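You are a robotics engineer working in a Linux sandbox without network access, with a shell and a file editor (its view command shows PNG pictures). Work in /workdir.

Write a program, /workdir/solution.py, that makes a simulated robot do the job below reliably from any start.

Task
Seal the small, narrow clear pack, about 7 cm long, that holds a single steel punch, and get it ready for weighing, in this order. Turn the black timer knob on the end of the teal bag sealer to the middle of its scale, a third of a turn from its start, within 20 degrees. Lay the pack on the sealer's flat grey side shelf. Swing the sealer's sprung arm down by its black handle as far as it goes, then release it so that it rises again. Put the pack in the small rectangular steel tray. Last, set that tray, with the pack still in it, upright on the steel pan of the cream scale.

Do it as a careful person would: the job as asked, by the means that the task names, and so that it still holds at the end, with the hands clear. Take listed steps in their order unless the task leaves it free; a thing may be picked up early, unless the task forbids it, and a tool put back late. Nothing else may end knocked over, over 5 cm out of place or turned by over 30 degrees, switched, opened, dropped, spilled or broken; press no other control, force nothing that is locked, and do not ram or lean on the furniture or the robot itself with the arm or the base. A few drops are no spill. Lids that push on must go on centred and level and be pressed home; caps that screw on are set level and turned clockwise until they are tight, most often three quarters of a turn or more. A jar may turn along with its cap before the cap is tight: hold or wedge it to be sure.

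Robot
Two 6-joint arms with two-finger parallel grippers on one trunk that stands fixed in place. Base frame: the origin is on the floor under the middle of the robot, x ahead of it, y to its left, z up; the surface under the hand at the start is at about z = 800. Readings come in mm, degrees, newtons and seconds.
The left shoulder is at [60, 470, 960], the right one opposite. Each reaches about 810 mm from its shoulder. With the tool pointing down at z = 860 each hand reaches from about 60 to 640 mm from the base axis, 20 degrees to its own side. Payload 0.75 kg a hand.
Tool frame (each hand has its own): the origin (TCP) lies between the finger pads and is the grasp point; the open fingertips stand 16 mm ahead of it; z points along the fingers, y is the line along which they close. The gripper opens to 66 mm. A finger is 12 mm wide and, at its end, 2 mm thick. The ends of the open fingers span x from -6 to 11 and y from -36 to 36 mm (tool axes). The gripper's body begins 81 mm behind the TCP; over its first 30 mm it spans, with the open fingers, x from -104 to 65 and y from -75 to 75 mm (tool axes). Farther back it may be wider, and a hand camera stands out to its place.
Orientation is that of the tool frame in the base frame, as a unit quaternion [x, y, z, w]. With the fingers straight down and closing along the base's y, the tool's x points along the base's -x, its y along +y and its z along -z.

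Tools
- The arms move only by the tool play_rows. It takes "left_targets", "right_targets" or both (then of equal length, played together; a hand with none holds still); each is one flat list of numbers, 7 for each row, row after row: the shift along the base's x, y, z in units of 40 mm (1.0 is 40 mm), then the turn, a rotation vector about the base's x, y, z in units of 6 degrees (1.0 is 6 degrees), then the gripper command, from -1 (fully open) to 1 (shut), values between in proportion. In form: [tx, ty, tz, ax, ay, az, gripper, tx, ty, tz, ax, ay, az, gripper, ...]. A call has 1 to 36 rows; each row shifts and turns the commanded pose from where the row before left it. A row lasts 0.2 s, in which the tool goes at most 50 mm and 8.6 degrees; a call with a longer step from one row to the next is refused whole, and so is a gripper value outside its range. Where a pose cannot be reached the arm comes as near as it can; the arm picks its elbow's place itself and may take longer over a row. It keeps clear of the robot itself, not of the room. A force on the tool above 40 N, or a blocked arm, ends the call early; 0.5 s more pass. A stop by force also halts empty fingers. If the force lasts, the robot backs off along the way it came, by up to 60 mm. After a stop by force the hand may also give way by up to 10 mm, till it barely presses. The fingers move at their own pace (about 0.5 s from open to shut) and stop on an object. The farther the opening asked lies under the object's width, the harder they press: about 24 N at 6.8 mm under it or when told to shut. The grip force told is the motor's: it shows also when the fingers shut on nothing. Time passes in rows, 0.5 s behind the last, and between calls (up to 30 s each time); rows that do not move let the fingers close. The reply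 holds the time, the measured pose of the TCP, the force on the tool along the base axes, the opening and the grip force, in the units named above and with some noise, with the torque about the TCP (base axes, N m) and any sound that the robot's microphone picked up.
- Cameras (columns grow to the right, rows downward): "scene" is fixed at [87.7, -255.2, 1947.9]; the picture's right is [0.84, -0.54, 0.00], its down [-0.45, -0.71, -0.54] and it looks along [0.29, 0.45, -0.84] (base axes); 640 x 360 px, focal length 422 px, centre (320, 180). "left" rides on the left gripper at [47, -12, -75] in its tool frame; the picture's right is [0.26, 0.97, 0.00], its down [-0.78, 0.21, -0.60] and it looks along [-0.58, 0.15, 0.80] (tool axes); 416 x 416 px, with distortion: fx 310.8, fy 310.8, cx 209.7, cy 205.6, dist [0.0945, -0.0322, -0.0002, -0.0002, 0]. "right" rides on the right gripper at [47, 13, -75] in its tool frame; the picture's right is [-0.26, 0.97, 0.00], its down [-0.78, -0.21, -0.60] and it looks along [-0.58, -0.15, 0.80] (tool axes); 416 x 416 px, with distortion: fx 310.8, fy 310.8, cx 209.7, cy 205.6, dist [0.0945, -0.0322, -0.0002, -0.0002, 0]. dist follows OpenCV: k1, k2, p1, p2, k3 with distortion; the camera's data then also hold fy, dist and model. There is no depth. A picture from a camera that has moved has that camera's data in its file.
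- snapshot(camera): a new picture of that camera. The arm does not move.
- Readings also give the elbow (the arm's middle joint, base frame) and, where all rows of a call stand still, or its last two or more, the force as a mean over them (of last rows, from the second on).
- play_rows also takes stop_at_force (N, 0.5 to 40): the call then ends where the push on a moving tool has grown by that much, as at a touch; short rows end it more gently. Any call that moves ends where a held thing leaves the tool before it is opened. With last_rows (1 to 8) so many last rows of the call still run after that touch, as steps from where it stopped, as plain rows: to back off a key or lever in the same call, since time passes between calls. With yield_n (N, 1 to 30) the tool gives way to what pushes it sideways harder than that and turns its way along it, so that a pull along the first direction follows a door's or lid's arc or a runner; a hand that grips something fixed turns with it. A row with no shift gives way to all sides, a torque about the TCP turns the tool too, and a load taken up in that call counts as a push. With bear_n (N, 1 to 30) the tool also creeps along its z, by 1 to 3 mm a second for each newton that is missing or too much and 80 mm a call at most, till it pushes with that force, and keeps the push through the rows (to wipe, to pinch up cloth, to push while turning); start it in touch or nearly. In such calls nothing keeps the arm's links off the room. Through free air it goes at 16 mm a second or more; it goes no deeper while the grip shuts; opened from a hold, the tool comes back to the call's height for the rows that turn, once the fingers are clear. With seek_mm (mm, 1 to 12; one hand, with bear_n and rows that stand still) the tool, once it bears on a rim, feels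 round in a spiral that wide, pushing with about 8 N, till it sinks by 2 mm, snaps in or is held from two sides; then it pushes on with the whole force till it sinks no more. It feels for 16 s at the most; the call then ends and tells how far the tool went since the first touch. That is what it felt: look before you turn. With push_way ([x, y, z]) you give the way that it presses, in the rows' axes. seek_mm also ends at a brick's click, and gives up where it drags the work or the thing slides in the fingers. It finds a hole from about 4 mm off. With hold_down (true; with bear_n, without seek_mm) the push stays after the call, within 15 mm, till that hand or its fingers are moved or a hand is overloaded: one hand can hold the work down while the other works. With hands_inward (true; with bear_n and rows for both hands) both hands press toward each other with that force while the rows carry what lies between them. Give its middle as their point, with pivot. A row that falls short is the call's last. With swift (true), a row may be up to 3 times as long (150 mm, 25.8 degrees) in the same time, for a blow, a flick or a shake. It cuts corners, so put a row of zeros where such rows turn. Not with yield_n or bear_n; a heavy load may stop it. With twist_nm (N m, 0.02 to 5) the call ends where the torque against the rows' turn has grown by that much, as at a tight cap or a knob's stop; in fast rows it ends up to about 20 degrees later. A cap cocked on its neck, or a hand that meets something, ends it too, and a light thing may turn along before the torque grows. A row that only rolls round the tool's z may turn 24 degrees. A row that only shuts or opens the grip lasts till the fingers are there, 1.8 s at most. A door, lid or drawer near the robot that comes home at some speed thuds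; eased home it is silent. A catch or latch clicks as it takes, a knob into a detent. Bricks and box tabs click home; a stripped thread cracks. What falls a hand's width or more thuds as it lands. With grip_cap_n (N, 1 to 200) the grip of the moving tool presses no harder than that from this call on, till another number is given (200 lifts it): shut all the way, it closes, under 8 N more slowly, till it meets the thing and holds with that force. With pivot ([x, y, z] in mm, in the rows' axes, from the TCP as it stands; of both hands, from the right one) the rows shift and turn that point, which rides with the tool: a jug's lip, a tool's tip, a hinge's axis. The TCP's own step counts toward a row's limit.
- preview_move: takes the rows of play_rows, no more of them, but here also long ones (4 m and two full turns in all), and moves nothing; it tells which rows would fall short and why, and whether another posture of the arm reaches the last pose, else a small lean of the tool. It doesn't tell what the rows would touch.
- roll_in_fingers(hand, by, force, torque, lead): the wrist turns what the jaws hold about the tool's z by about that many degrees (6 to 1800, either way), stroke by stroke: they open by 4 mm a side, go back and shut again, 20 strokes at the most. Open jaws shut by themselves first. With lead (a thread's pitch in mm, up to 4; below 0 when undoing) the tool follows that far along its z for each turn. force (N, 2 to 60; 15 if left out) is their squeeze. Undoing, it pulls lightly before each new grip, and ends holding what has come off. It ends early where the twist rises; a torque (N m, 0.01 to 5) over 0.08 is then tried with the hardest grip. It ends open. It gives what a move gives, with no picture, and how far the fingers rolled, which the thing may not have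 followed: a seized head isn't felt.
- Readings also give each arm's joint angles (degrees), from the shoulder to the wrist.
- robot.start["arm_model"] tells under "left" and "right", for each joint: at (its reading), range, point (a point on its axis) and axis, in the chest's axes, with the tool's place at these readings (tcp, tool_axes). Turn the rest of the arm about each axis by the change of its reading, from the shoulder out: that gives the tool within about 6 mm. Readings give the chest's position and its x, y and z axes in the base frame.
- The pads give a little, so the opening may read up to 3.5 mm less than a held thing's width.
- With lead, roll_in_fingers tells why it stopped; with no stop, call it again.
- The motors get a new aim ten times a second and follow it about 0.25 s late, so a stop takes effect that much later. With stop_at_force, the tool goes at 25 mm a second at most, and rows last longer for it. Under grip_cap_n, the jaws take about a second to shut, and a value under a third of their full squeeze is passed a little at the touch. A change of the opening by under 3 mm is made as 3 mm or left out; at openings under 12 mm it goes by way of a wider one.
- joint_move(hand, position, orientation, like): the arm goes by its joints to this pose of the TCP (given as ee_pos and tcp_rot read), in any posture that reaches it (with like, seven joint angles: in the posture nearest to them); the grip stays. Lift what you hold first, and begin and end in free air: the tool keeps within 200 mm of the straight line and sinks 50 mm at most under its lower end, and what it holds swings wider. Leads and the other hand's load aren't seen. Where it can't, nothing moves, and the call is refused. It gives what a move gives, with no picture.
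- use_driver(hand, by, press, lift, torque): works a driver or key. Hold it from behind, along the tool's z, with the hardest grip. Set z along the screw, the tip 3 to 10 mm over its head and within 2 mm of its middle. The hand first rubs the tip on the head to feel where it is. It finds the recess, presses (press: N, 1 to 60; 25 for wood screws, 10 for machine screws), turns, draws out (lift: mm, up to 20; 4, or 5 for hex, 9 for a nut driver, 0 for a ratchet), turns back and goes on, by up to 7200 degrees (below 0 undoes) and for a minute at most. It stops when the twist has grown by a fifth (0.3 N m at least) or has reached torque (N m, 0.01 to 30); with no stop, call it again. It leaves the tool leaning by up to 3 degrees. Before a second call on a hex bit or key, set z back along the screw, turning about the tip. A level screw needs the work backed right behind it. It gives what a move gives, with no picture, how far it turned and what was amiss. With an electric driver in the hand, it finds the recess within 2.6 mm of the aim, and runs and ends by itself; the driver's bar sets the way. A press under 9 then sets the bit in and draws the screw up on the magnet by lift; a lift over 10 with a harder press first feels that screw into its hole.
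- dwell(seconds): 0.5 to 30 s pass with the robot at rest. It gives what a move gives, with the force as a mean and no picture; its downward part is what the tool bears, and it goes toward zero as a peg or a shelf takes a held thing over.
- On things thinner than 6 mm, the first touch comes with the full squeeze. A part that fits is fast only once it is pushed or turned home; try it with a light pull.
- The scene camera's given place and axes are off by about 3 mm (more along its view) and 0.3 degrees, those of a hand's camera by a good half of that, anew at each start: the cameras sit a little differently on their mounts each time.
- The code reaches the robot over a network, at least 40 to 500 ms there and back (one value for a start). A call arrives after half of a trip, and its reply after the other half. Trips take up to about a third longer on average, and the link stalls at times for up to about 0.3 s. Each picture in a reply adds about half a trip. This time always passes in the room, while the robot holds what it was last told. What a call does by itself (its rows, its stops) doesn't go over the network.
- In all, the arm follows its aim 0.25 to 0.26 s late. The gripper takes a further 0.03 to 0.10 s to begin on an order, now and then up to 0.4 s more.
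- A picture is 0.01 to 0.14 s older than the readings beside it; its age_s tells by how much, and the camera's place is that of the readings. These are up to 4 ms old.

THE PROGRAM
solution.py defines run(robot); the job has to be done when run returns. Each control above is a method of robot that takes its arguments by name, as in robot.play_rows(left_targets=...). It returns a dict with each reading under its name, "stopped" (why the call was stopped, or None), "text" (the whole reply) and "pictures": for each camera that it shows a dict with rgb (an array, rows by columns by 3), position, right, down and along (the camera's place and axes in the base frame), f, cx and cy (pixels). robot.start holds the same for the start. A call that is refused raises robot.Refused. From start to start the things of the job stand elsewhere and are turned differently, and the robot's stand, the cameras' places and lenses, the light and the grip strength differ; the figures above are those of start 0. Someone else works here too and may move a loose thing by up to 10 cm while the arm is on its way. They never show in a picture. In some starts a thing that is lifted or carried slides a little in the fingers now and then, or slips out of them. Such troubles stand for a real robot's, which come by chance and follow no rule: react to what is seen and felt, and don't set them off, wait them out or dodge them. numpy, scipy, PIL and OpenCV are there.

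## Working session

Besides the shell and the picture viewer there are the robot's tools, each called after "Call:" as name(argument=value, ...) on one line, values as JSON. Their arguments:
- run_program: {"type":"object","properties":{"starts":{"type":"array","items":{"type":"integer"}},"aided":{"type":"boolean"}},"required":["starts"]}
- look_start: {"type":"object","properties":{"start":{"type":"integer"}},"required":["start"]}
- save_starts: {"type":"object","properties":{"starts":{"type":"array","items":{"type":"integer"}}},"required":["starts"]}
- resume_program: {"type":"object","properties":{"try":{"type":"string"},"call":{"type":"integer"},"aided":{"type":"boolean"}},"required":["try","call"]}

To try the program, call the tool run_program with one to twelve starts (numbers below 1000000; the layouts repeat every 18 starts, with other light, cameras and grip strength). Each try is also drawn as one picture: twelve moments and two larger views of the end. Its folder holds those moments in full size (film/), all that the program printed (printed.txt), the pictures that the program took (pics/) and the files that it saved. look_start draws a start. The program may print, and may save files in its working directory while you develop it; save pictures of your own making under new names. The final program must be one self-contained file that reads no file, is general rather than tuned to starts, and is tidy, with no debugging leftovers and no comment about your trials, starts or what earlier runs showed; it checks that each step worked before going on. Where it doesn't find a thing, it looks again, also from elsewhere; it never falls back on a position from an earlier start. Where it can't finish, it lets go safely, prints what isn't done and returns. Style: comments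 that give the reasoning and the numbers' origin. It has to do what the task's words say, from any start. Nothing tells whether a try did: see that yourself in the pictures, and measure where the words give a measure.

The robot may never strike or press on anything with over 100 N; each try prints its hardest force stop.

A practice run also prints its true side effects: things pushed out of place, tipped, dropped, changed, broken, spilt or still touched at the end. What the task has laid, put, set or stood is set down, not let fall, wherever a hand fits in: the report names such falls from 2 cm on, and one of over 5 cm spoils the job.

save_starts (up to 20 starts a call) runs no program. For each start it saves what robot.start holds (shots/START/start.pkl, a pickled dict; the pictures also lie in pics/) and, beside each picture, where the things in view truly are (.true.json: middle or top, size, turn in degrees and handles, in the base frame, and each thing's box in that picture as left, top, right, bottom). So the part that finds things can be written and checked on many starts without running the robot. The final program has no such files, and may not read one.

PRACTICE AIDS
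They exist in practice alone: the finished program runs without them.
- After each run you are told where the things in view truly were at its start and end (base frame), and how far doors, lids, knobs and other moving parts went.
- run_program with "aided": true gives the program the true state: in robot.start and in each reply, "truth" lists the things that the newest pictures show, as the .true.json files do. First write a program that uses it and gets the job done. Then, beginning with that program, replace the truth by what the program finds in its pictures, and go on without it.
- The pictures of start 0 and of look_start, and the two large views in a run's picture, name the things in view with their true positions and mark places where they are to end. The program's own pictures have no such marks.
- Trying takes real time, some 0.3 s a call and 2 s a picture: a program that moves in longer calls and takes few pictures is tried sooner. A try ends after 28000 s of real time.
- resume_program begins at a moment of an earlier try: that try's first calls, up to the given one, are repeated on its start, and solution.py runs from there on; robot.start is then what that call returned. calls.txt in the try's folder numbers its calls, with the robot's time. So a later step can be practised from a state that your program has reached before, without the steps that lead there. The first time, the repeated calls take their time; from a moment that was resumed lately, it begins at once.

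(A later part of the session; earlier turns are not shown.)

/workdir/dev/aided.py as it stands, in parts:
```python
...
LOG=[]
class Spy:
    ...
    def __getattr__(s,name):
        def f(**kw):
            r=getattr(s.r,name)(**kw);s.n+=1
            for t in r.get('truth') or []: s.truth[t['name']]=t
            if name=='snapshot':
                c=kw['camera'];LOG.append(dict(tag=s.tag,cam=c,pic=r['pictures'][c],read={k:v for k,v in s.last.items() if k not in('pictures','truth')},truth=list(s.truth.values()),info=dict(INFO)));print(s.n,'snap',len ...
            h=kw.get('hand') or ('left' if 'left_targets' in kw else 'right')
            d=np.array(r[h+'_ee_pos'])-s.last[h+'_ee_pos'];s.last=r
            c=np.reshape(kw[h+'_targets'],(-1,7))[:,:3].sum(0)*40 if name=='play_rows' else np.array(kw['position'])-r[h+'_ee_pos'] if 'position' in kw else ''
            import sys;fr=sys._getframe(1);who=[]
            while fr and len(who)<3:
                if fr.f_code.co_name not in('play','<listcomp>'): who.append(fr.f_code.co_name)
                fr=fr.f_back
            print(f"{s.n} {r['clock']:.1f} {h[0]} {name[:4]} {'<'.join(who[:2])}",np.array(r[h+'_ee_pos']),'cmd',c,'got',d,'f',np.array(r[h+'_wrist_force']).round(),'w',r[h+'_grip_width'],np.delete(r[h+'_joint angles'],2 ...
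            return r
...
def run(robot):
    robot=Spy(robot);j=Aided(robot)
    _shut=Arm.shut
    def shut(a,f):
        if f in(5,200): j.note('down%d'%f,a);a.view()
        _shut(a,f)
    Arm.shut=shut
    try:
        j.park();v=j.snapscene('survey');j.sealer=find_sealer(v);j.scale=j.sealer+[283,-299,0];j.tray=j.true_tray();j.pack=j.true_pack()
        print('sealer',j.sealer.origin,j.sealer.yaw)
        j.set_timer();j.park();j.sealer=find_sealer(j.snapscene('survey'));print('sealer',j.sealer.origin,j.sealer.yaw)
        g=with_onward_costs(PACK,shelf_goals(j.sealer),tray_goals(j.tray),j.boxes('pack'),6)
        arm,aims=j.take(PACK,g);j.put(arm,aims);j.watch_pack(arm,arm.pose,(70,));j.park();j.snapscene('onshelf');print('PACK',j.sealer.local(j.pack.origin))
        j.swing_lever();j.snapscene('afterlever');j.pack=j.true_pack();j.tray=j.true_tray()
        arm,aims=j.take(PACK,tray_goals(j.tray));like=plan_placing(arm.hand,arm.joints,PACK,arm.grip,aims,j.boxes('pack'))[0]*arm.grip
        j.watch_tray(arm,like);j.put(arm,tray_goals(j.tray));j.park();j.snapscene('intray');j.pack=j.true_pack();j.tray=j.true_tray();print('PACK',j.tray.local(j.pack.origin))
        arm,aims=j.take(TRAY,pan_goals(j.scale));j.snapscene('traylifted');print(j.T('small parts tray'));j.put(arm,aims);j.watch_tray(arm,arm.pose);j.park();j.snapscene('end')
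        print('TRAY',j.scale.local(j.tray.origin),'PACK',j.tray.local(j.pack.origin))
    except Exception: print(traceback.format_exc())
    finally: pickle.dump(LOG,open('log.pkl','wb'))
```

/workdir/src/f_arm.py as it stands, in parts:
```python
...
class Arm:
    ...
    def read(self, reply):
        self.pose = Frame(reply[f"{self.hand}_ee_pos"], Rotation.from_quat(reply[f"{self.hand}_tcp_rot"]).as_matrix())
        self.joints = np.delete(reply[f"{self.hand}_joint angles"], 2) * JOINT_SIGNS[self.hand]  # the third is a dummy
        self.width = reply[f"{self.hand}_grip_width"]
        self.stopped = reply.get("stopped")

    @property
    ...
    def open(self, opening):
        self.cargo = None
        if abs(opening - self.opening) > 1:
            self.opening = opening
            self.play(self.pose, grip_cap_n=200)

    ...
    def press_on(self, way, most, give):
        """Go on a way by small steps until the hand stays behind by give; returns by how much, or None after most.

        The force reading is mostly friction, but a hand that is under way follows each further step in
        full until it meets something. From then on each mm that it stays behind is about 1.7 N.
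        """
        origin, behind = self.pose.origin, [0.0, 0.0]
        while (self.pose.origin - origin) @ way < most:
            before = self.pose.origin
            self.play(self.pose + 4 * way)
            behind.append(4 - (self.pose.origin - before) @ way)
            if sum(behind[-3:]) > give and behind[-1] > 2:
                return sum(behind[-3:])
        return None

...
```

View /workdir/runs/008_start0/film.png

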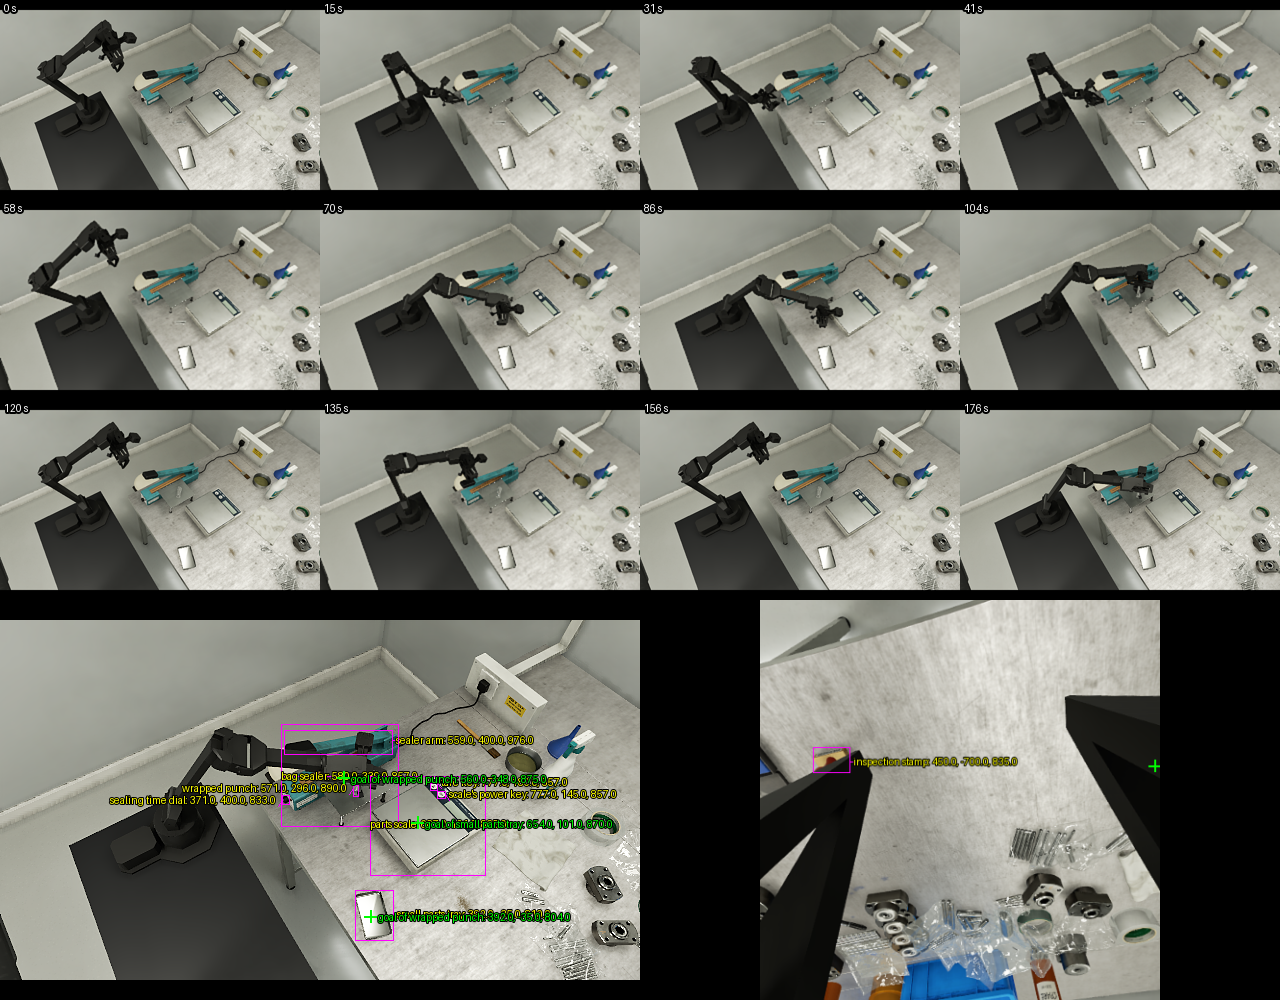

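```bash
cd /workdir && ls runs/008_start0 runs/008_start0/pics | head -40; head -c 1500 runs/008_start0/calls.txt; echo; cut -c1-190 runs/008_start17/printed.txt | sed -n '40,230p'
```

```text
runs/008_start0:
calls.txt
film
film.png
log.pkl
pics
printed.txt
solution.py

runs/008_start0/pics:
000_left.json
000_left.png
000_right.json
000_right.png
000_scene.json
000_scene.png
002_scene.json
002_scene.png
007_left.json
007_left.png
010_left.json
010_left.png
027_left.json
027_left.png
045_left.json
045_left.png
051_scene.json
051_scene.png
055_left.json
055_left.png
057_left.json
057_left.png
074_left.json
074_left.png
105_left.json
105_left.png
110_scene.json
110_scene.png
112_left.json
112_left.png
1 1.2 s joint_move
2 1.5 s snapshot
3 3.7 s joint_move
4 6.0 s joint_move
5 8.3 s joint_move
6 8.6 s snapshot
7 9.9 s play_rows
8 10.8 s play_rows
9 11.1 s snapshot
10 12.4 s play_rows
11 14.5 s play_rows
12 15.7 s play_rows
13 16.7 s play_rows
14 17.9 s play_rows
15 19.6 s play_rows
16 20.6 s play_rows
17 25.3 s play_rows
18 27.4 s play_rows
19 28.6 s play_rows
20 30.6 s play_rows
21 31.7 s play_rows
22 31.9 s snapshot
23 33.3 s play_rows
24 34.9 s play_rows
25 35.8 s play_rows
26 37.0 s play_rows
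27 38.0 s play_rows
28 39.2 s play_rows
29 40.9 s play_rows
30 41.9 s play_rows
31 46.8 s play_rows
32 47.9 s play_rows
33 49.1 s play_rows
34 50.8 s play_rows
35 52.0 s play_rows
36 52.2 s snapshot
37 53.6 s play_rows
38 55.9 s joint_move
39 58.2 s joint_move
40 59.3 s joint_move
41 59.5 s snapshot
42 62.4 s joint_move
43 64.6 s joint_move
44 64.9 s snapshot
45 66.2 s joint_move
46 66.4 s snapshot
47 68.5 s joint_move
48 69.7 s joint_move
49 70.8 s play_rows
50 71.8 s play_rows
51 72.9 s play_rows
52 74.2 s play_rows
53 75.4 s play_rows
54 76.4 s play_rows
55 77.3 s play_rows
56 78.3 s play_rows
57 79.4 s play_rows
58 80.3 s play_rows
59 81.3 s play_rows
60 81.5 s snapshot
61 85.4 s play_rows
62 86.4 s play_rows
63 87.9 s play_rows
64 89.1 s play_rows
65 90.6 s play_rows
66 92.8 s play_rows
67 95.0 s play_rows
68 95.9 s play_rows
69 96.9 s play_rows
70 98.0 s play_rows
71 99.2 s play_rows
72 100.1 s play_rows
73 101.1 s play_rows
74 102.0 s play_rows
75 103.0 s play_rows
76 104.0 
36 50.8 l play reach<set_timer [296.5 349.2 845. ] cmd [-17.7  -9.7  14.7] got [-13.2  -8.1  12.3] f [  1.   2. -13.] w 44.4  
37 52.5 l play reach<set_timer [288.3 348.2 863.9] cmd [-9.7  3.6 16.1] got [-8.2 -1.  18.9] f [  3. -10.  -7.] w 44.4  
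38 53.4 l play reach<set_timer [287.2 352.5 860.7] cmd [-1.5  4.6 -2.8] got [-1.1  4.3 -3.2] f [  3. -12.  -7.] w 44.4  
39 55.3 l play open<set_timer [287.5 352.1 860.7] cmd [0. 0. 0.] got [ 0.3 -0.4  0. ] f [-3. -0. -1.] w 66.0  
40 snap 4 left dial
DIAL [ 2.8  6.4 -2.2] [ 0.2 -1.   2.2] 1.0 4.302478108347662 true 6.0
41 56.6 l play reach<set_timer [264.  348.9 884.7] cmd [-24.9  -2.9  24.7] got [-23.5  -3.2  24. ] f [ 6. -8. -8.] w 66.0  
42 57.8 l join go<park [267.3 341.3 913.9] cmd [ 1.2 -2.3  6. ] got [ 3.3 -7.6 29.2] f [ 1. -9. -6.] w 66.0 [ 66. -25. 159. 111. -47. -63.] 
43 59.6 l join go<park [ 329.4  188.7 1055.7] cmd [ 2.1 -2.   6.1] got [  62.1 -152.6  141.8] f [-10.   5.  -4.] w 66.0 [ 44. -24. 137.  73.   4. -42.] 
44 61.5 l join go<park [ 345.9  245.8 1106.4] cmd [2.3 0.4 4.9] got [16.5 57.1 50.7] f [-10.   2.  -8.] w 66.0 [ 22. -21. 114.  37.  56. -21.] 
45 63.4 l join go<park [ 303.6  468.2 1152.7] cmd [0.8 1.8 3.2] got [-42.3 222.4  46.3] f [ -9.  -1. -11.] w 66.0 [  0. -19.  92.   0. 108.  -0.] 
46 snap 5 scene survey
sealer [319.6 347.4 800. ] -0.29235261730849793
47 66.5 l join go<aim_camera [ 414.3  306.  1097.8] cmd [ 2.9 -1.7  4.7] got [ 110.7 -162.2  -54.9] f [-13.   7.  -7.] w 66.0 [ 29.   8.  74.  -8. 100.  60.] 
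48 68.1 l join go<aim_camera [381.8  67.7 988.4] cmd [ 1.7 -3.4  6.2] got [ -32.5 -238.3 -109.4] f [-12.  18.  -4.] w 66.0 [ 58.  34.  55. -17.  93. 122.] 
49 69.2 l join go<aim_camera [381.4  67.9 898.8] cmd [ 1.2 -2.1  5.7] got [ -0.4   0.2 -89.6] f [-13.  22.  -3.] w 66.0 [ 58.  44.  54. -17.  92. 122.] 
50 snap 6 left pack110
51 70.7 l join go<aim_camera [383.6  72.  880.5] cmd [2.4 0.5 3.4] got [  2.2   4.1 -18.3] f [ 2. -3.  4.] w 66.0 [ 57.  45.  57. -17.  89. 122.] 
52 snap 7 left pack55
53 72.3 l join go<take [422.2 107.1 852.2] cmd [ 3.5 -2.2  4.8] got [ 38.6  35.1 -28.3] f [-11.  14.   2.] w 66.0 [ 49.  47.  58. -11.  86. 133.] 
54 73.4 l play open<take [422.8 107.  851.1] cmd [0. 0. 0.] got [ 0.6 -0.1 -1.1] f [-9. 11.  1.] w 56.0  
55 74.3 l play reach<take [424.6 106.1 851.9] cmd [ 2.9 -2.1  5.9] got [ 1.8 -0.9  0.8] f [-2.  0.  1.] w 56.0  
56 75.2 l play reach<take [425.7 105.  853.2] cmd [ 1.1 -1.2  5.1] got [ 1.1 -1.1  1.3] f [-11.  11.  -3.] w 56.0  
57 76.1 l play reach<take [426.  104.2 854.5] cmd [ 0.  -0.1  3.8] got [ 0.3 -0.8  1.3] f [-7.  6. -3.] w 56.0  
58 77.2 l play lower<take [426.1 104.2 848.3] cmd [-0.3  0.7 -9.5] got [ 0.1  0.  -6.2] f [ 7. -9.  2.] w 56.0  
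59 78.5 l play lower<take [426.1 104.5 842.5] cmd [ -0.4   0.7 -11.3] got [ 0.   0.3 -5.8] f [-8.  8.  1.] w 56.0  
60 79.6 l play lower<take [426.8 104.6 836.2] cmd [ -0.4   0.4 -12.5] got [ 0.7  0.1 -6.3] f [ 3. -3.  5.] w 56.0  
61 80.5 l play press_on<lower [426.9 104.1 832. ] cmd [ 0.  0. -4.] got [ 0.1 -0.5 -4.2] f [ 2. -4.  6.] w 56.0  
62 81.4 l play press_on<lower [426.9 104.1 828. ] cmd [ 0.  0. -4.] got [ 0.  0. -4.] f [ 3. -2.  6.] w 56.0  
63 82.3 l play press_on<lower [427.3 104.  825.1] cmd [ 0.  0. -4.] got [ 0.4 -0.1 -2.9] f [ 2. -2.  5.] w 56.0  
64 83.1 l play press_on<lower [427.3 103.9 821.1] cmd [ 0.  0. -4.] got [ 0.  -0.1 -4. ] f [ 2. -3.  5.] w 56.0  
65 84.0 l play press_on<lower [427.2 104.1 817. ] cmd [ 0.  0. -4.] got [-0.1  0.2 -4.1] f [ 2. -4.  6.] w 56.0  
66 84.8 l play press_on<lower [427.4 104.2 816.7] cmd [ 0.  0. -4.] got [ 0.2  0.1 -0.3] f [ 0. -2. 12.] w 56.2  
67 85.7 l play lower<take [427.3 104.2 816.7] cmd [0.  0.  4.6] got [-0.1  0.   0. ] f [-1.  1.  7.] w 56.2  
68 snap 8 left down5
69 89.6 l play shut<shut [425.3 104.7 816.6] cmd [0. 0. 0.] got [-2.   0.5 -0.1] f [-9. 10.  7.] w 21.6  
70 91.0 l play shut<shut [425.4 104.6 816.6] cmd [0. 0. 0.] got [ 0.1 -0.1  0. ] f [-15.  16.   6.] w 18.6  
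71 91.9 l play shut<shut [425.5 104.6 816.6] cmd [0. 0. 0.] got [0.1 0.  0. ] f [-13.  16.   6.] w 18.6  
72 93.6 l play reach<take [422.3 109.7 828. ] cmd [ 0.2  0.3 40.1] got [-3.2  5.1 11.4] f [  1.  -1. -10.] w 16.0  
73 94.6 l play reach<take [427.8 104.2 858.6] cmd [ 3.4 -4.8 28.7] got [ 5.5 -5.5 30.6] f [  9. -10.  -6.] w 16.0  
74 96.1 l play reach<follow [430.6 100.1 933.8] cmd [ 0.1 -0.2 73.4] got [ 2.8 -4.1 75.2] f [-1.  2. -9.] w 16.0  
75 97.8 l play reach<follow [467.  181.  935.6] cmd [36.9 81.8 -1.8] got [36.4 80.9  1.8] f [ 20. -17.   1.] w 16.0  
76 99.5 l play reach<follow [506.3 259.1 932.1] cmd [40.2 78.7 -3.6] got [39.3 78.1 -3.5] f [ 16. -11.  -2.] w 16.0  
77 100.4 l play reach<put [508.  261.2 932.9] cmd [ 0.9  0.6 -0.1] got [1.7 2.1 0.8] f [ 18. -10.  -1.] w 16.0  
78 101.5 l play lower<put [507.4 260.  926.7] cmd [ -0.8  -1.5 -12.9] got [-0.6 -1.2 -6.2] f [14. -8.  1.] w 15.2  
79 102.8 l play lower<put [507.7 259.5 919.8] cmd [ -0.2  -0.3 -14.7] got [ 0.3 -0.5 -6.9] f [ 8. -4.  3.] w 15.2  
80 104.1 l play lower<put [507.7 259.8 910.5] cmd [ -0.5   0.2 -14.8] got [ 0.   0.3 -9.3] f [ 3. -0.  6.] w 15.2  
81 105.0 l play press_on<lower [506.6 259.9 907. ] cmd [ 0.  0. -4.] got [-1.1  0.1 -3.5] f [ 2. -1.  5.] w 15.2  
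82 105.8 l play press_on<lower [507.1 259.3 904.2] cmd [ 0.  0. -4.] got [ 0.5 -0.6 -2.8] f [ 3. -1.  6.] w 15.2  
83 106.7 l play press_on<lower [507.6 258.7 899.6] cmd [ 0.  0. -4.] got [ 0.5 -0.6 -4.6] f [ 2. -0.  6.] w 15.2  
84 107.6 l play press_on<lower [507.9 258.7 895.2] cmd [ 0.  0. -4.] got [ 0.3  0.  -4.4] f [ 2. -1.  5.] w 15.2  
85 108.4 l play press_on<lower [507.2 259.1 891.7] cmd [ 0.  0. -4.] got [-0.7  0.4 -3.5] f [ 2. -2.  7.] w 15.2  
86 109.8 l play press_on<lower [507.9 258.9 891.5] cmd [ 0.  0. -4.] got [ 0.7 -0.2 -0.2] f [-2.  0. 10.] w 14.4  
87 110.7 l play lower<put [507.4 259.3 891.6] cmd [0.  0.  4.9] got [-0.5  0.4  0.1] f [-14.   8.   2.] w 14.4  
88 112.6 l play open<put [507.3 259.4 891.7] cmd [0. 0. 0.] got [-0.1  0.1  0.1] f [ 2. -2.  2.] w 30.4  
89 114.5 l play reach<put [505.1 260.1 917.9] cmd [ 0.  0. 50.] got [-2.2  0.7 26.2] f [ 0. -1. -8.] w 30.4  
90 115.6 l play reach<put [508.2 258.7 942.4] cmd [ 2.2 -0.7 23.8] got [ 3.1 -1.4 24.5] f [ 2. -2. -7.] w 30.4  
91 117.1 l play open<aim_camera [509.8 259.1 944.6] cmd [0. 0. 0.] got [1.6 0.4 2.2] f [ 5. -2. -6.] w 66.0  
92 118.3 l join go<aim_camera [481.9 221.  951.7] cmd [ 1.6 -1.5  6.7] got [-27.9 -38.1   7.1] f [-14.  11.  -3.] w 66.0 [ 38.  30.  70. -19.  84. 100.] 
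93 snap 9 left pack70
94 119.6 l join go<park [ 479.1  222.2 1014.5] cmd [-1.2  2.  21.5] got [-2.8  1.2 62.8] f [ 16. -14.   5.] w 66.0 [ 38.  22.  70. -19.  84. 100.] 
95 121.1 l join go<park [ 425.8  377.6 1097.6] cmd [-6.2  3.  12.8] got [-53.3 155.4  83.1] f [16. -6.  5.] w 66.0 [ 19.   3.  80. -10.  96.  51.] 
96 122.6 l join go<park [ 310.5  470.1 1149.6] cmd [-6.1 -0.1  6.3] got [-115.3   92.5   52. ] f [12.  0.  7.] w 66.0 [  0. -17.  91.  -0. 108.   0.] 
97 snap 10 scene onshelf
PACK [186.8 -84.5  75. ]
98 124.3 l join go<swing_lever [ 412.4  349.2 1106.2] cmd [ 2.7 -2.2  4.6] got [ 101.9 -120.9  -43.4] f [-13.   4.  -6.] w 66.0 [ 19.   4.  76.   0. 101.  19.] 
99 snap 11 left handle
100 128.4 l play shut<shut [ 414.9  347.4 1106.7] cmd [0. 0. 0.] got [ 2.5 -1.8  0.5] f [-7.  3. -2.] w 0.0  
101 129.3 l play shut<shut [ 414.9  347.3 1106.7] cmd [0. 0. 0.] got [ 0.  -0.1  0. ] f [-7.  3. -3.] w 0.0  
102 130.3 l play reach<swing_lever [ 407.3  346.5 1081.6] cmd [-12.9  -0.3 -16.2] got [ -7.6  -0.8 -25.1] f [16. -5.  7.] w 0.0  
103 131.2 l play reach<swing_lever [ 401.7  346.7 1090.2] cmd [-5.3  0.5  8.9] got [-5.6  0.2  8.6] f [15. -4.  5.] w 0.0  
104 133.9 l play swing_lever<run [ 379.1  347.1 1052.5] cmd [-21.5   0.4 -42.7] got [-22.6   0.4 -37.7] f [16. -5.  8.] w 0.0  
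105 136.6 l play swing_lever<run [ 363.7  347.4 1005.2] cmd [-14.6   0.1 -50.6] got [-15.4   0.3 -47.3] f [15. -5.  7.] w 0.0  
106 138.5 l play swing_lever<run [356.6 347.3 976.6] cmd [ -5.6  -0.1 -32.8] got [ -7.1  -0.1 -28.6] f [13. -3.  9.] w 0.0  
107 140.2 l play swing_lever<run [355.2 347.4 965.1] cmd [ -0.4  -0.  -16.1] got [ -1.4   0.1 -11.5] f [ 2. -1. 12.] w 0.0  
108 141.0 l play press_on<swing_lever [354.4 347.2 961.1] cmd [ 0.  0. -4.] got [-0.8 -0.2 -4. ] f [ 0. -1. 13.] w 0.0  
109 141.9 l play press_on<swing_lever [354.1 347.4 957.5] cmd [ 0.  0. -4.] got [-0.3  0.2 -3.6] f [ 0. -1. 13.] w 0.0  
110 142.8 l play press_on<swing_lever [353.7 347.2 953.1] cmd [ 0.  0. -4.] got [-0.4 -0.2 -4.4] f [-0.  0. 13.] w 0.0  
111 143.6 l play press_on<swing_lever [353.3 347.4 948.5] cmd [ 0.  0. -4.] got [-0.4  0.2 -4.6] f [-1.  0. 14.] w 0.0  
112 144.5 l play press_on<swing_lever [353.4 347.2 944.8] cmd [ 0.  0. -4.] got [ 0.1 -0.2 -3.7] f [-2.  1. 14.] w 0.0  
113 145.4 l play press_on<swing_lever [353.5 347.3 941.7] cmd [ 0.  0. -4.] got [ 0.1  0.1 -3.1] f [-2.  0. 14.] w 0.0   heard: thud
114 146.2 l play press_on<swing_lever [353.7 347.  937.2] cmd [ 0.  0. -4.] got [ 0.2 -0.3 -4.5] f [-1.  0. 17.] w 0.0  
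115 147.1 l play press_on<swing_lever [354.  347.1 937. ] cmd [ 0.  0. -4.] got [ 0.3  0.1 -0.2] f [-0.  1. 28.] w 0.0  
116 148.0 l play press_on<swing_lever [354.  347.2 936.9] cmd [ 0.  0. -4.] got [ 0.   0.1 -0.1] f [ 0.  1. 35.] w 0.0  
117 151.6 l play swing_lever<run [ 386.2  347.4 1050.3] cmd [ 33.6  -0.1 127.1] got [ 32.2   0.2 113.4] f [-11.   3.  -4.] w 0.0  
118 153.1 l play reach<swing_lever [ 415.7  346.2 1108. ] cmd [28.9 -0.4 60.5] got [29.5 -1.2 57.7] f [-15.   4.  -9.] w 0.0  
119 154.5 l join go<park [ 310.9  468.6 1150.2] cmd [-6.5  1.4  5.7] got [-104.8  122.4   42.2] f [12. -2.  7.] w 0.0 [  0. -17.  91.   0. 108.   0.] 
120 snap 12 scene afterlever
121 156.2 l play open<aim_camera [ 309.8  470.1 1150.1] cmd [0. 0. 0.] got [-1.1  1.5 -0.1] f [ 9. -0.  6.] w 66.0  
122 157.8 l join go<aim_camera [ 414.3  379.  1114.7] cmd [ 3.1 -1.3  4.4] got [104.5 -91.1 -35.4] f [-12.   4.  -7.] w 66.0 [19.  1. 79. -9. 99. 50.] 
123 159.3 l join go<aim_camera [ 467.7  222.5 1057.5] cmd [ 2.4 -2.9  6.2] got [  53.4 -156.5  -57.2] f [-14.  10.  -6.] w 66.0 [ 39.  20.  66. -19.  89. 100.] 
124 160.4 l join go<aim_camera [476.3 214.5 975.6] cmd [ 2.1 -1.7  3.9] got [  8.6  -8.  -81.9] f [-9.  9.  0.] w 66.0 [ 39.  30.  66. -20.  89. 101.] 
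125 snap 13 left pack110
126 161.8 l join go<aim_camera [480.2 218.2 956.6] cmd [1.9 1.2 2.3] got [  3.9   3.7 -19. ] f [ 1. -2.  6.] w 66.0 [ 39.  30.  69. -20.  85. 102.] 
127 snap 14 left pack55
128 163.2 l join go<take [502.5 257.1 930. ] cmd [1.8 2.  2. ] got [ 22.3  38.9 -26.6] f [ 1. -1.  6.] w 66.0 [ 35.  31.  74. -25.  80. 102.] 
129 164.4 l play open<take [503.3 259.3 928. ] cmd [0. 0. 0.] got [ 0.8  2.2 -2. ] f [-0.  1.  3.] w 56.0  
130 165.3 l play reach<take [503.1 259.3 927.6] cmd [ 1.  -0.2  4. ] got [-0.2  0.  -0.4] f [-4.  1.  1.] w 56.0  
131 166.2 l play reach<take [504.3 258.4 927. ] cmd [ 1.2 -0.2  4.4] got [ 1.2 -0.9 -0.6] f [ 9. -7.  3.] w 56.0  
132 167.0 l play reach<take [504.3 258.5 927.1] cmd [0.  0.7 5. ] got [0.  0.1 0.1] f [10. -8. -0.] w 56.0  
133 167.9 l play reach<take [504.2 260.2 927.9] cmd [0.  0.6 4.9] got [-0.1  1.7  0.8] f [ 2. -0. -6.] w 56.0  
134 168.9 l play lower<take [506.  259.4 926.9] cmd [ 0.1 -1.1 -7.9] got [ 1.8 -0.8 -1. ] f [13. -9.  1.] w 56.0  
135 170.2 l play lower<take [504.3 259.3 915.7] cmd [ -1.7  -0.3 -14.9] got [ -1.7  -0.1 -11.2] f [10. -7.  2.] w 56.0  
136 171.3 l play lower<take [504.3 259.2 912.3] cmd [  0.   -0.2 -10.7] got [ 0.  -0.1 -3.4] f [-8.  8.  2.] w 56.0  
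137 172.2 l play press_on<lower [504.3 258.8 911.2] cmd [ 0.  0. -4.] got [ 0.  -0.4 -1.1] f [ 1. -1.  6.] w 56.0  
138 173.1 l play press_on<lower [504.6 258.6 907.4] cmd [ 0.  0. -4.] got [ 0.3 -0.2 -3.8] f [ 2. -1.  6.] w 56.0  
139 174.0 l play press_on<lower [504.6 258.3 903.3] cmd [ 0.  0. -4.] got [ 0.  -0.3 -4.1] f [ 2. -1.  6.] w 56.0  
140 174.8 l play press_on<lower [504.2 258.6 898.6] cmd [ 0.  0. -4.] got [-0.4  0.3 -4.7] f [ 2. -2.  6.] w 56.0  
141 175.7 l play press_on<lower [503.  259.3 894.7] cmd [ 0.  0. -4.] got [-1.2  0.7 -3.9] f [ 3. -2.  5.] w 56.0  
142 176.6 l play press_on<lower [503.4 258.7 891.4] cmd [ 0.  0. -4.] got [ 0.4 -0.6 -3.3] f [ 1. -2.  5.] w 56.0  
143 177.4 l play press_on<lower [504.2 258.2 890.9] cmd [ 0.  0. -4.] got [ 0.8 -0.5 -0.5] f [ 7. -6. 13.] w 56.2  
144 178.3 l play lower<take [504.1 258.2 890.9] cmd [0.  0.  5.3] got [-0.1  0.   0. ] f [0. 0. 6.] w 56.2  
145 snap 15 left down5
146 182.7 l play shut<shut [503.7 257.8 891. ] cmd [0. 0. 0.] got [-0.4 -0.4  0.1] f [-6.  4.  4.] w 16.4  
147 183.6 l play shut<shut [503.7 257.8 891. ] cmd [0. 0. 0.] got [0. 0. 0.] f [-5.  3.  4.] w 16.4  
148 185.6 l play reach<take [502.3 260.5 914.7] cmd [ 0.6  1.3 39.9] got [-1.4  2.7 23.7] f [-6.  5. -7.] w 14.2  
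149 186.4 l play reach<take [504.7 258.2 921.8] cmd [ 2.  -1.4 16.2] got [ 2.4 -2.3  7.1] f [  1.  -1. -10.] w 14.2  
150 187.3 l play reach<take [505.4 258.7 935.3] cmd [-0.4  0.9  9.1] got [ 0.7  0.5 13.5] f [ 18. -13.  -1.] w 14.2  
151 189.0 l play reach<follow [456.4 181.9 936.6] cmd [-51.8 -79.1  -0.5] got [-49.  -76.8   1.3] f [ 14. -15.  -2.] w 14.2  
152 190.7 l play reach<follow [400.4 101.4 933.7] cmd [-54.7 -81.3  -2.4] got [-56.  -80.5  -2.9] f [  9. -13.  -2.] w 14.2  
153 192.3 l play reach<follow [348.9  24.1 949. ] cmd [-51.4 -79.6   0.3] got [-51.5 -77.3  15.3] f [-8. 14. -2.] w 14.2  
154 194.0 l play reach<follow [298.1 -57.3 933. ] cmd [-51.3 -81.9 -14.8] got [-50.8 -81.4 -16. ] f [-7. 17. -1.] w 14.2  
155 195.3 l play reach<follow [299.2 -61.  897.6] cmd [ -0.5  -0.5 -40.5] got [  1.1  -3.7 -35.4] f [ 1. -1.  6.] w 14.2  
156 snap 16 left trayheld
157 197.0 l play reach<follow [320.2 -58.6 892.5] cmd [23.7  1.2 -0.1] got [21.   2.4 -5.1] f [-6. 20. -1.] w 14.2  
158 198.6 l play reach<follow [342.9 -59.  896.1] cmd [26.4  0.9  5. ] got [22.7 -0.4  3.6] f [-9. 25. -3.] w 14.2  
159 199.7 l play reach<follow [347.2 -58.3 866.4] cmd [  3.7   1.3 -35.1] got [  4.3   0.7 -29.7] f [ 0. -4.  5.] w 14.2  
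160 200.6 l play reach<put [346.9 -57.6 860.3] cmd [-0.6  0.6 -5.4] got [-0.3  0.7 -6.1] f [ 1. -3.  5.] w 14.2  
161 201.7 l play lower<put [347.2 -57.9 848.5] cmd [ -0.3  -0.1 -11.3] got [  0.3  -0.3 -11.8] f [ 2. -3.  5.] w 14.2  
162 202.7 l play lower<put [347.3 -57.1 840.4] cmd [-0.6  0.2 -7.5] got [ 0.1  0.8 -8.1] f [-4.  6.  3.] w 14.2  
163 203.7 l play lower<put [346.8 -58.2 835.5] cmd [-0.7 -0.6 -6.4] got [-0.5 -1.1 -4.9] f [ 0. -3.  4.] w 14.2  
164 204.6 l play press_on<lower [346.5 -58.1 830.7] cmd [ 0.  0. -4.] got [-0.3  0.1 -4.8] f [-1.  2.  4.] w 14.2  
165 205.5 l play press_on<lower [346.8 -58.7 827.9] cmd [ 0.  0. -4.] got [ 0.3 -0.6 -2.8] f [ 1. -4.  5.] w 14.2  
166 206.3 l play press_on<lower [347.  -58.6 823.6] cmd [ 0.  0. -4.] got [ 0.2  0.1 -4.3] f [ 1. -4.  6.] w 14.2  
167 207.2 l play press_on<lower [347.2 -59.  822.8] cmd [ 0.  0. -4.] got [ 0.2 -0.4 -0.8] f [ 0. -2.  7.] w 14.0  
168 208.1 l play lower<put [347.2 -58.8 822.8] cmd [0.  0.  5.1] got [0.  0.2 0. ] f [-7. 16.  3.] w 14.4  
169 209.6 l play open<put [347.5 -58.7 823.3] cmd [0. 0. 0.] got [0.3 0.1 0.5] f [-4. 10. -1.] w 30.2  
170 211.5 l play reach<put [346.1 -53.1 843.4] cmd [ 0.  0. 50.] got [-1.4  5.6 20.1] f [ 1.  0. -9.] w 30.2  
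171 212.6 l play reach<put [347.7 -60.2 875.1] cmd [ 1.4 -5.6 29.9] got [ 1.6 -7.1 31.7] f [  9. -24.  -3.] w 30.2  
172 214.8 l join go<park [ 310.4  469.8 1150.3] cmd [-6.   0.2  5.6] got [-37.3 530.  275.2] f [12. -1.  6.] w 30.2 [  0. -18.  91.  -0. 108.   0.] 
173 snap 17 scene intray
PACK [ 1.2 11.1  4. ]
174 216.4 l play open<aim_camera [ 309.   470.3 1150.1] cmd [0. 0. 0.] got [-1.4  0.5 -0.2] f [ 9. -1.  3.] w 66.0  
175 218.2 l join go<aim_camera [ 414.1  242.5 1079.7] cmd [ 2.3 -2.7  5.7] got [ 105.1 -227.8  -70.4] f [-11.   9.  -6.] w 66.0 [ 37.   8.  77. -10.  90.  38.] 
176 219.8 l join go<aim_camera [267.6 -58.4 965.8] cmd [ 0.5 -3.8  7.7] got [-146.5 -300.9 -113.9] f [-4. 12. -0.] w 66.0 [ 75.  34.  62. -20.  70.  77.] 
177 220.9 l join go<aim_camera [265.8 -52.8 868.4] cmd [ 0.7 -3.4  6.3] got [ -1.8   5.6 -97.4] f [-4. 20. -0.] w 66.0 [ 75.  44.  62. -20.  70.  77.] 
178 snap 18 left tray
179 222.6 l join go<take [338.4 -93.8 850.3] cmd [ 3.9 -4.3  9.8] got [ 72.6 -41.  -18.1] f [-8. 24.  3.] w 66.0 [ 75.  58.  44. -40.  69.  82.] 
180 223.9 l play open<take [339.8 -94.3 850.7] cmd [0. 0. 0.] got [ 1.4 -0.5  0.4] f [-7. 24.  3.] w 24.0  
181 224.8 l play reach<take [341.7 -99.  858. ] cmd [ 2.5 -3.8  9.4] got [ 1.9 -4.7  7.3] f [-7. 26.  1.] w 24.0  
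182 225.8 l play lower<take [ 342.6 -100.1  854.3] cmd [ 0.6  0.9 -9.9] got [ 0.9 -1.1 -3.7] f [ 0. -4.  5.] w 24.0  
183 227.1 l play lower<take [343.7 -97.7 839.7] cmd [ -0.3   2.  -14.2] got [  1.1   2.4 -14.6] f [ 1. -5.  4.] w 24.0  
184 228.2 l play lower<take [343.8 -96.9 832.1] cmd [-1.4 -0.4 -6.6] got [ 0.1  0.8 -7.6] f [-5. 18.  4.] w 24.0  
185 229.1 l play press_on<lower [343.3 -96.6 827.5] cmd [ 0.  0. -4.] got [-0.5  0.3 -4.6] f [-3. 13.  4.] w 24.0  
186 230.1 l play press_on<lower [343.3 -97.1 825.1] cmd [ 0.  0. -4.] got [ 0.  -0.5 -2.4] f [ 1. -4.  4.] w 24.0  
187 231.1 l play press_on<lower [343.  -96.5 821.5] cmd [ 0.  0. -4.] got [-0.3  0.6 -3.6] f [-0. -0.  5.] w 24.0  
188 231.9 l play press_on<lower [343.6 -97.3 820.6] cmd [ 0.  0. -4.] got [ 0.6 -0.8 -0.9] f [-2.  5.  8.] w 24.4  
189 232.8 l play lower<take [343.6 -97.3 820.5] cmd [0.  0.  6.1] got [ 0.   0.  -0.1] f [-0.  2.  4.] w 24.2  
190 snap 19 left down200
191 234.1 l play shut<shut [343.9 -96.9 821. ] cmd [0. 0. 0.] got [0.3 0.4 0.5] f [-2.  7.  3.] w 2.4  
192 235.0 l play shut<shut [343.9 -96.9 821. ] cmd [0. 0. 0.] got [0. 0. 0.] f [-1.  7.  3.] w 2.4  
193 236.5 l play reach<take [340.  -90.6 824.1] cmd [-1.6 -1.2 39.5] got [-3.9  6.3  3.1] f [  2.  -8. -11.] w 2.4  
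194 237.6 l play reach<take [ 342.4 -100.   860. ] cmd [ 2.3 -7.5 36.4] got [ 2.4 -9.4 35.9] f [  1.  -1. -10.] w 2.4  
195 snap 20 scene traylifted
{'name': 'small parts tray', 'centre': [348.0, -61.0, 848.0], 'size': [125.0, 75.0, 20.0], 'yaw': -3.0, 'tilt': 2, 'foot_top_z': [836.0, 859.0]}
196 239.3 l play reach<follow [ 344.3 -106.6  955.1] cmd [ 0.2  0.1 70.1] got [ 1.9 -6.6 95.1] f [-5. 22. -7.] w 2.4  
197 240.4 l play reach<follow [342.1 -99.4 917.9] cmd [ -1.7   6.7 -25. ] got [ -2.2   7.2 -37.2] f [  7. -28.  -1.] w 2.4  
198 241.3 l play reach<follow [342.1 -99.  917.5] cmd [ 0.5 -0.5 12.2] got [ 0.   0.4 -0.4] f [  4. -16.  -8.] w 2.4  
199 242.1 l play reach<follow [ 342.8 -101.   933.2] cmd [ 0.5 -0.9 12.6] got [ 0.7 -2.  15.7] f [ 10. -38.  -1.] w 2.4  
200 243.6 l play reach<follow [400.3 -68.6 932.8] cmd [57.6 32.2 -1.5] got [57.5 32.4 -0.4] f [ 11. -29.  -3.] w 2.4  
201 245.1 l play reach<follow [457.5 -35.8 930. ] cmd [57.7 32.  -2.7] got [57.2 32.8 -2.8] f [  9. -17.  -5.] w 2.4  
202 246.6 l play reach<follow [513.2  -4.4 932.4] cmd [57.9 31.3  0.1] got [55.7 31.4  2.4] f [-3.  2. -7.] w 2.4  
203 248.1 l play reach<follow [574.1  24.8 952.6] cmd [60.1 31.2 -2.3] got [60.9 29.2 20.2] f [-21.  17.  -4.] w 2.4  
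204 249.1 l play reach<follow [574.3  26.8 934.5] cmd [ -0.8   2.  -22.5] got [  0.2   2.  -18.1] f [-2.  2.  3.] w 2.4  
205 250.0 l play reach<put [575.8  28.6 931.5] cmd [-1.   0.  -4.4] got [ 1.5  1.8 -3. ] f [ 2. -0.  5.] w 2.4  
206 250.9 l play reach<put [572.6  27.5 925.6] cmd [-2.5 -1.8 -1.4] got [-3.2 -1.1 -5.9] f [ 7. -4.  3.] w 2.4  
207 251.8 l play reach<put [571.9  26.9 924.6] cmd [ 0.7 -0.7  4.5] got [-0.7 -0.6 -1. ] f [-12.  11.  -2.] w 2.4  
208 252.7 l play reach<put [573.2  25.5 929.7] cmd [ 1.4 -0.1  5.5] got [ 1.3 -1.4  5.1] f [-18.  14.  -6.] w 2.4  
209 253.8 l play lower<put [573.5  24.4 928.4] cmd [  0.1   1.3 -11.6] got [ 0.3 -1.1 -1.3] f [ 2. -2.  4.] w 2.4  
210 255.3 l play lower<put [571.9  28.3 909.1] cmd [ -0.2   2.4 -18.3] got [ -1.6   3.9 -19.3] f [-10.   9.   0.] w 2.4  
211 256.2 l play lower<put [572.1  28.5 901.7] cmd [ 1.4 -1.5 -6. ] got [ 0.2  0.2 -7.4] f [-19.  15.   0.] w 2.4  
212 257.1 l play press_on<lower [573.5  27.2 901.1] cmd [ 0.  0. -4.] got [ 1.4 -1.3 -0.6] f [ 4. -2.  4.] w 2.4  
213 258.1 l play press_on<lower [574.4  27.  899.5] cmd [ 0.  0. -4.] got [ 0.9 -0.2 -1.6] f [-4.  3.  6.] w 2.4  
214 259.0 l play lower<put [574.   27.2 899.7] cmd [0.  0.  6.8] got [-0.4  0.2  0.2] f [-16.  13.  -1.] w 2.4  
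215 260.1 l play open<put [573.8  26.  900.1] cmd [0. 0. 0.] got [-0.2 -1.2  0.4] f [-8.  4.  1.] w 20.4  
216 261.9 l play reach<put [573.1  26.6 924.3] cmd [ 0.  0. 50.] got [-0.7  0.6 24.2] f [-4.  2. -8.] w 20.4  
217 263.0 l play reach<put [577.1  26.8 946. ] cmd [ 0.7 -0.6 25.8] got [ 4.   0.2 21.7] f [ 1. -1. -8.] w 20.4  
218 264.1 l play open<aim_camera [577.5  26.4 950.7] cmd [0. 0. 0.] got [ 0.4 -0.4  4.7] f [ 6. -4. -6.] w 66.0  
219 265.5 l join go<aim_camera [530.2  65.7 990.5] cmd [-2.6  1.8 31.7] got [-47.3  39.3  39.8] f [ 21. -18.   2.] w 66.0 [ 40.  38.  50.   3.  66. -10.] 
220 266.5 l join go<aim_camera [543.4 106.7 942.2] cmd [0.4 1.3 2.5] got [ 13.2  41.  -48.3] f [2. 0. 3.] w 66.0 [ 36.  40.  54.   3.  66. -10.] 
221 snap 21 left tray
```

```bash
cd /workdir && python3 - <<'E'
import re
s=open('dev/aided.py').read()
s=s.replace("LOG=[]\n","LOG=[];CALLS=[]\n")
s=s.replace("            print(f\"{s.n} {r['clock']:.1f}","            CALLS.append((s.n,name,h,kw,{k:v for k,v in r.items() if k not in('pictures','truth')},who))\n            print(f\"{s.n} {r['clock']:.1f}")
s=s.replace("finally: pickle.dump(LOG,open('log.pkl','wb'))","finally: pickle.dump(LOG,open('log.pkl','wb'));pickle.dump(CALLS,open('calls.pkl','wb'))")
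open('dev/aided.py','w').write(s)
s=open('src/f_arm.py').read()
s=s.replace("""        self.stopped = reply.get("stopped")
""","""        self.force = np.array(reply[f"{self.hand}_wrist_force"])
        self.stopped = reply.get("stopped")
""")
s=s.replace("if sum(behind[-3:]) > give and behind[-1] > 2:","if sum(behind[-3:]) > give and behind[-1] > 2 and self.force[2] > 8:")
open('src/f_arm.py','w').write(s)
E
cat src/*.py dev/aided.py > solution.py
```

```text
(no output)
```

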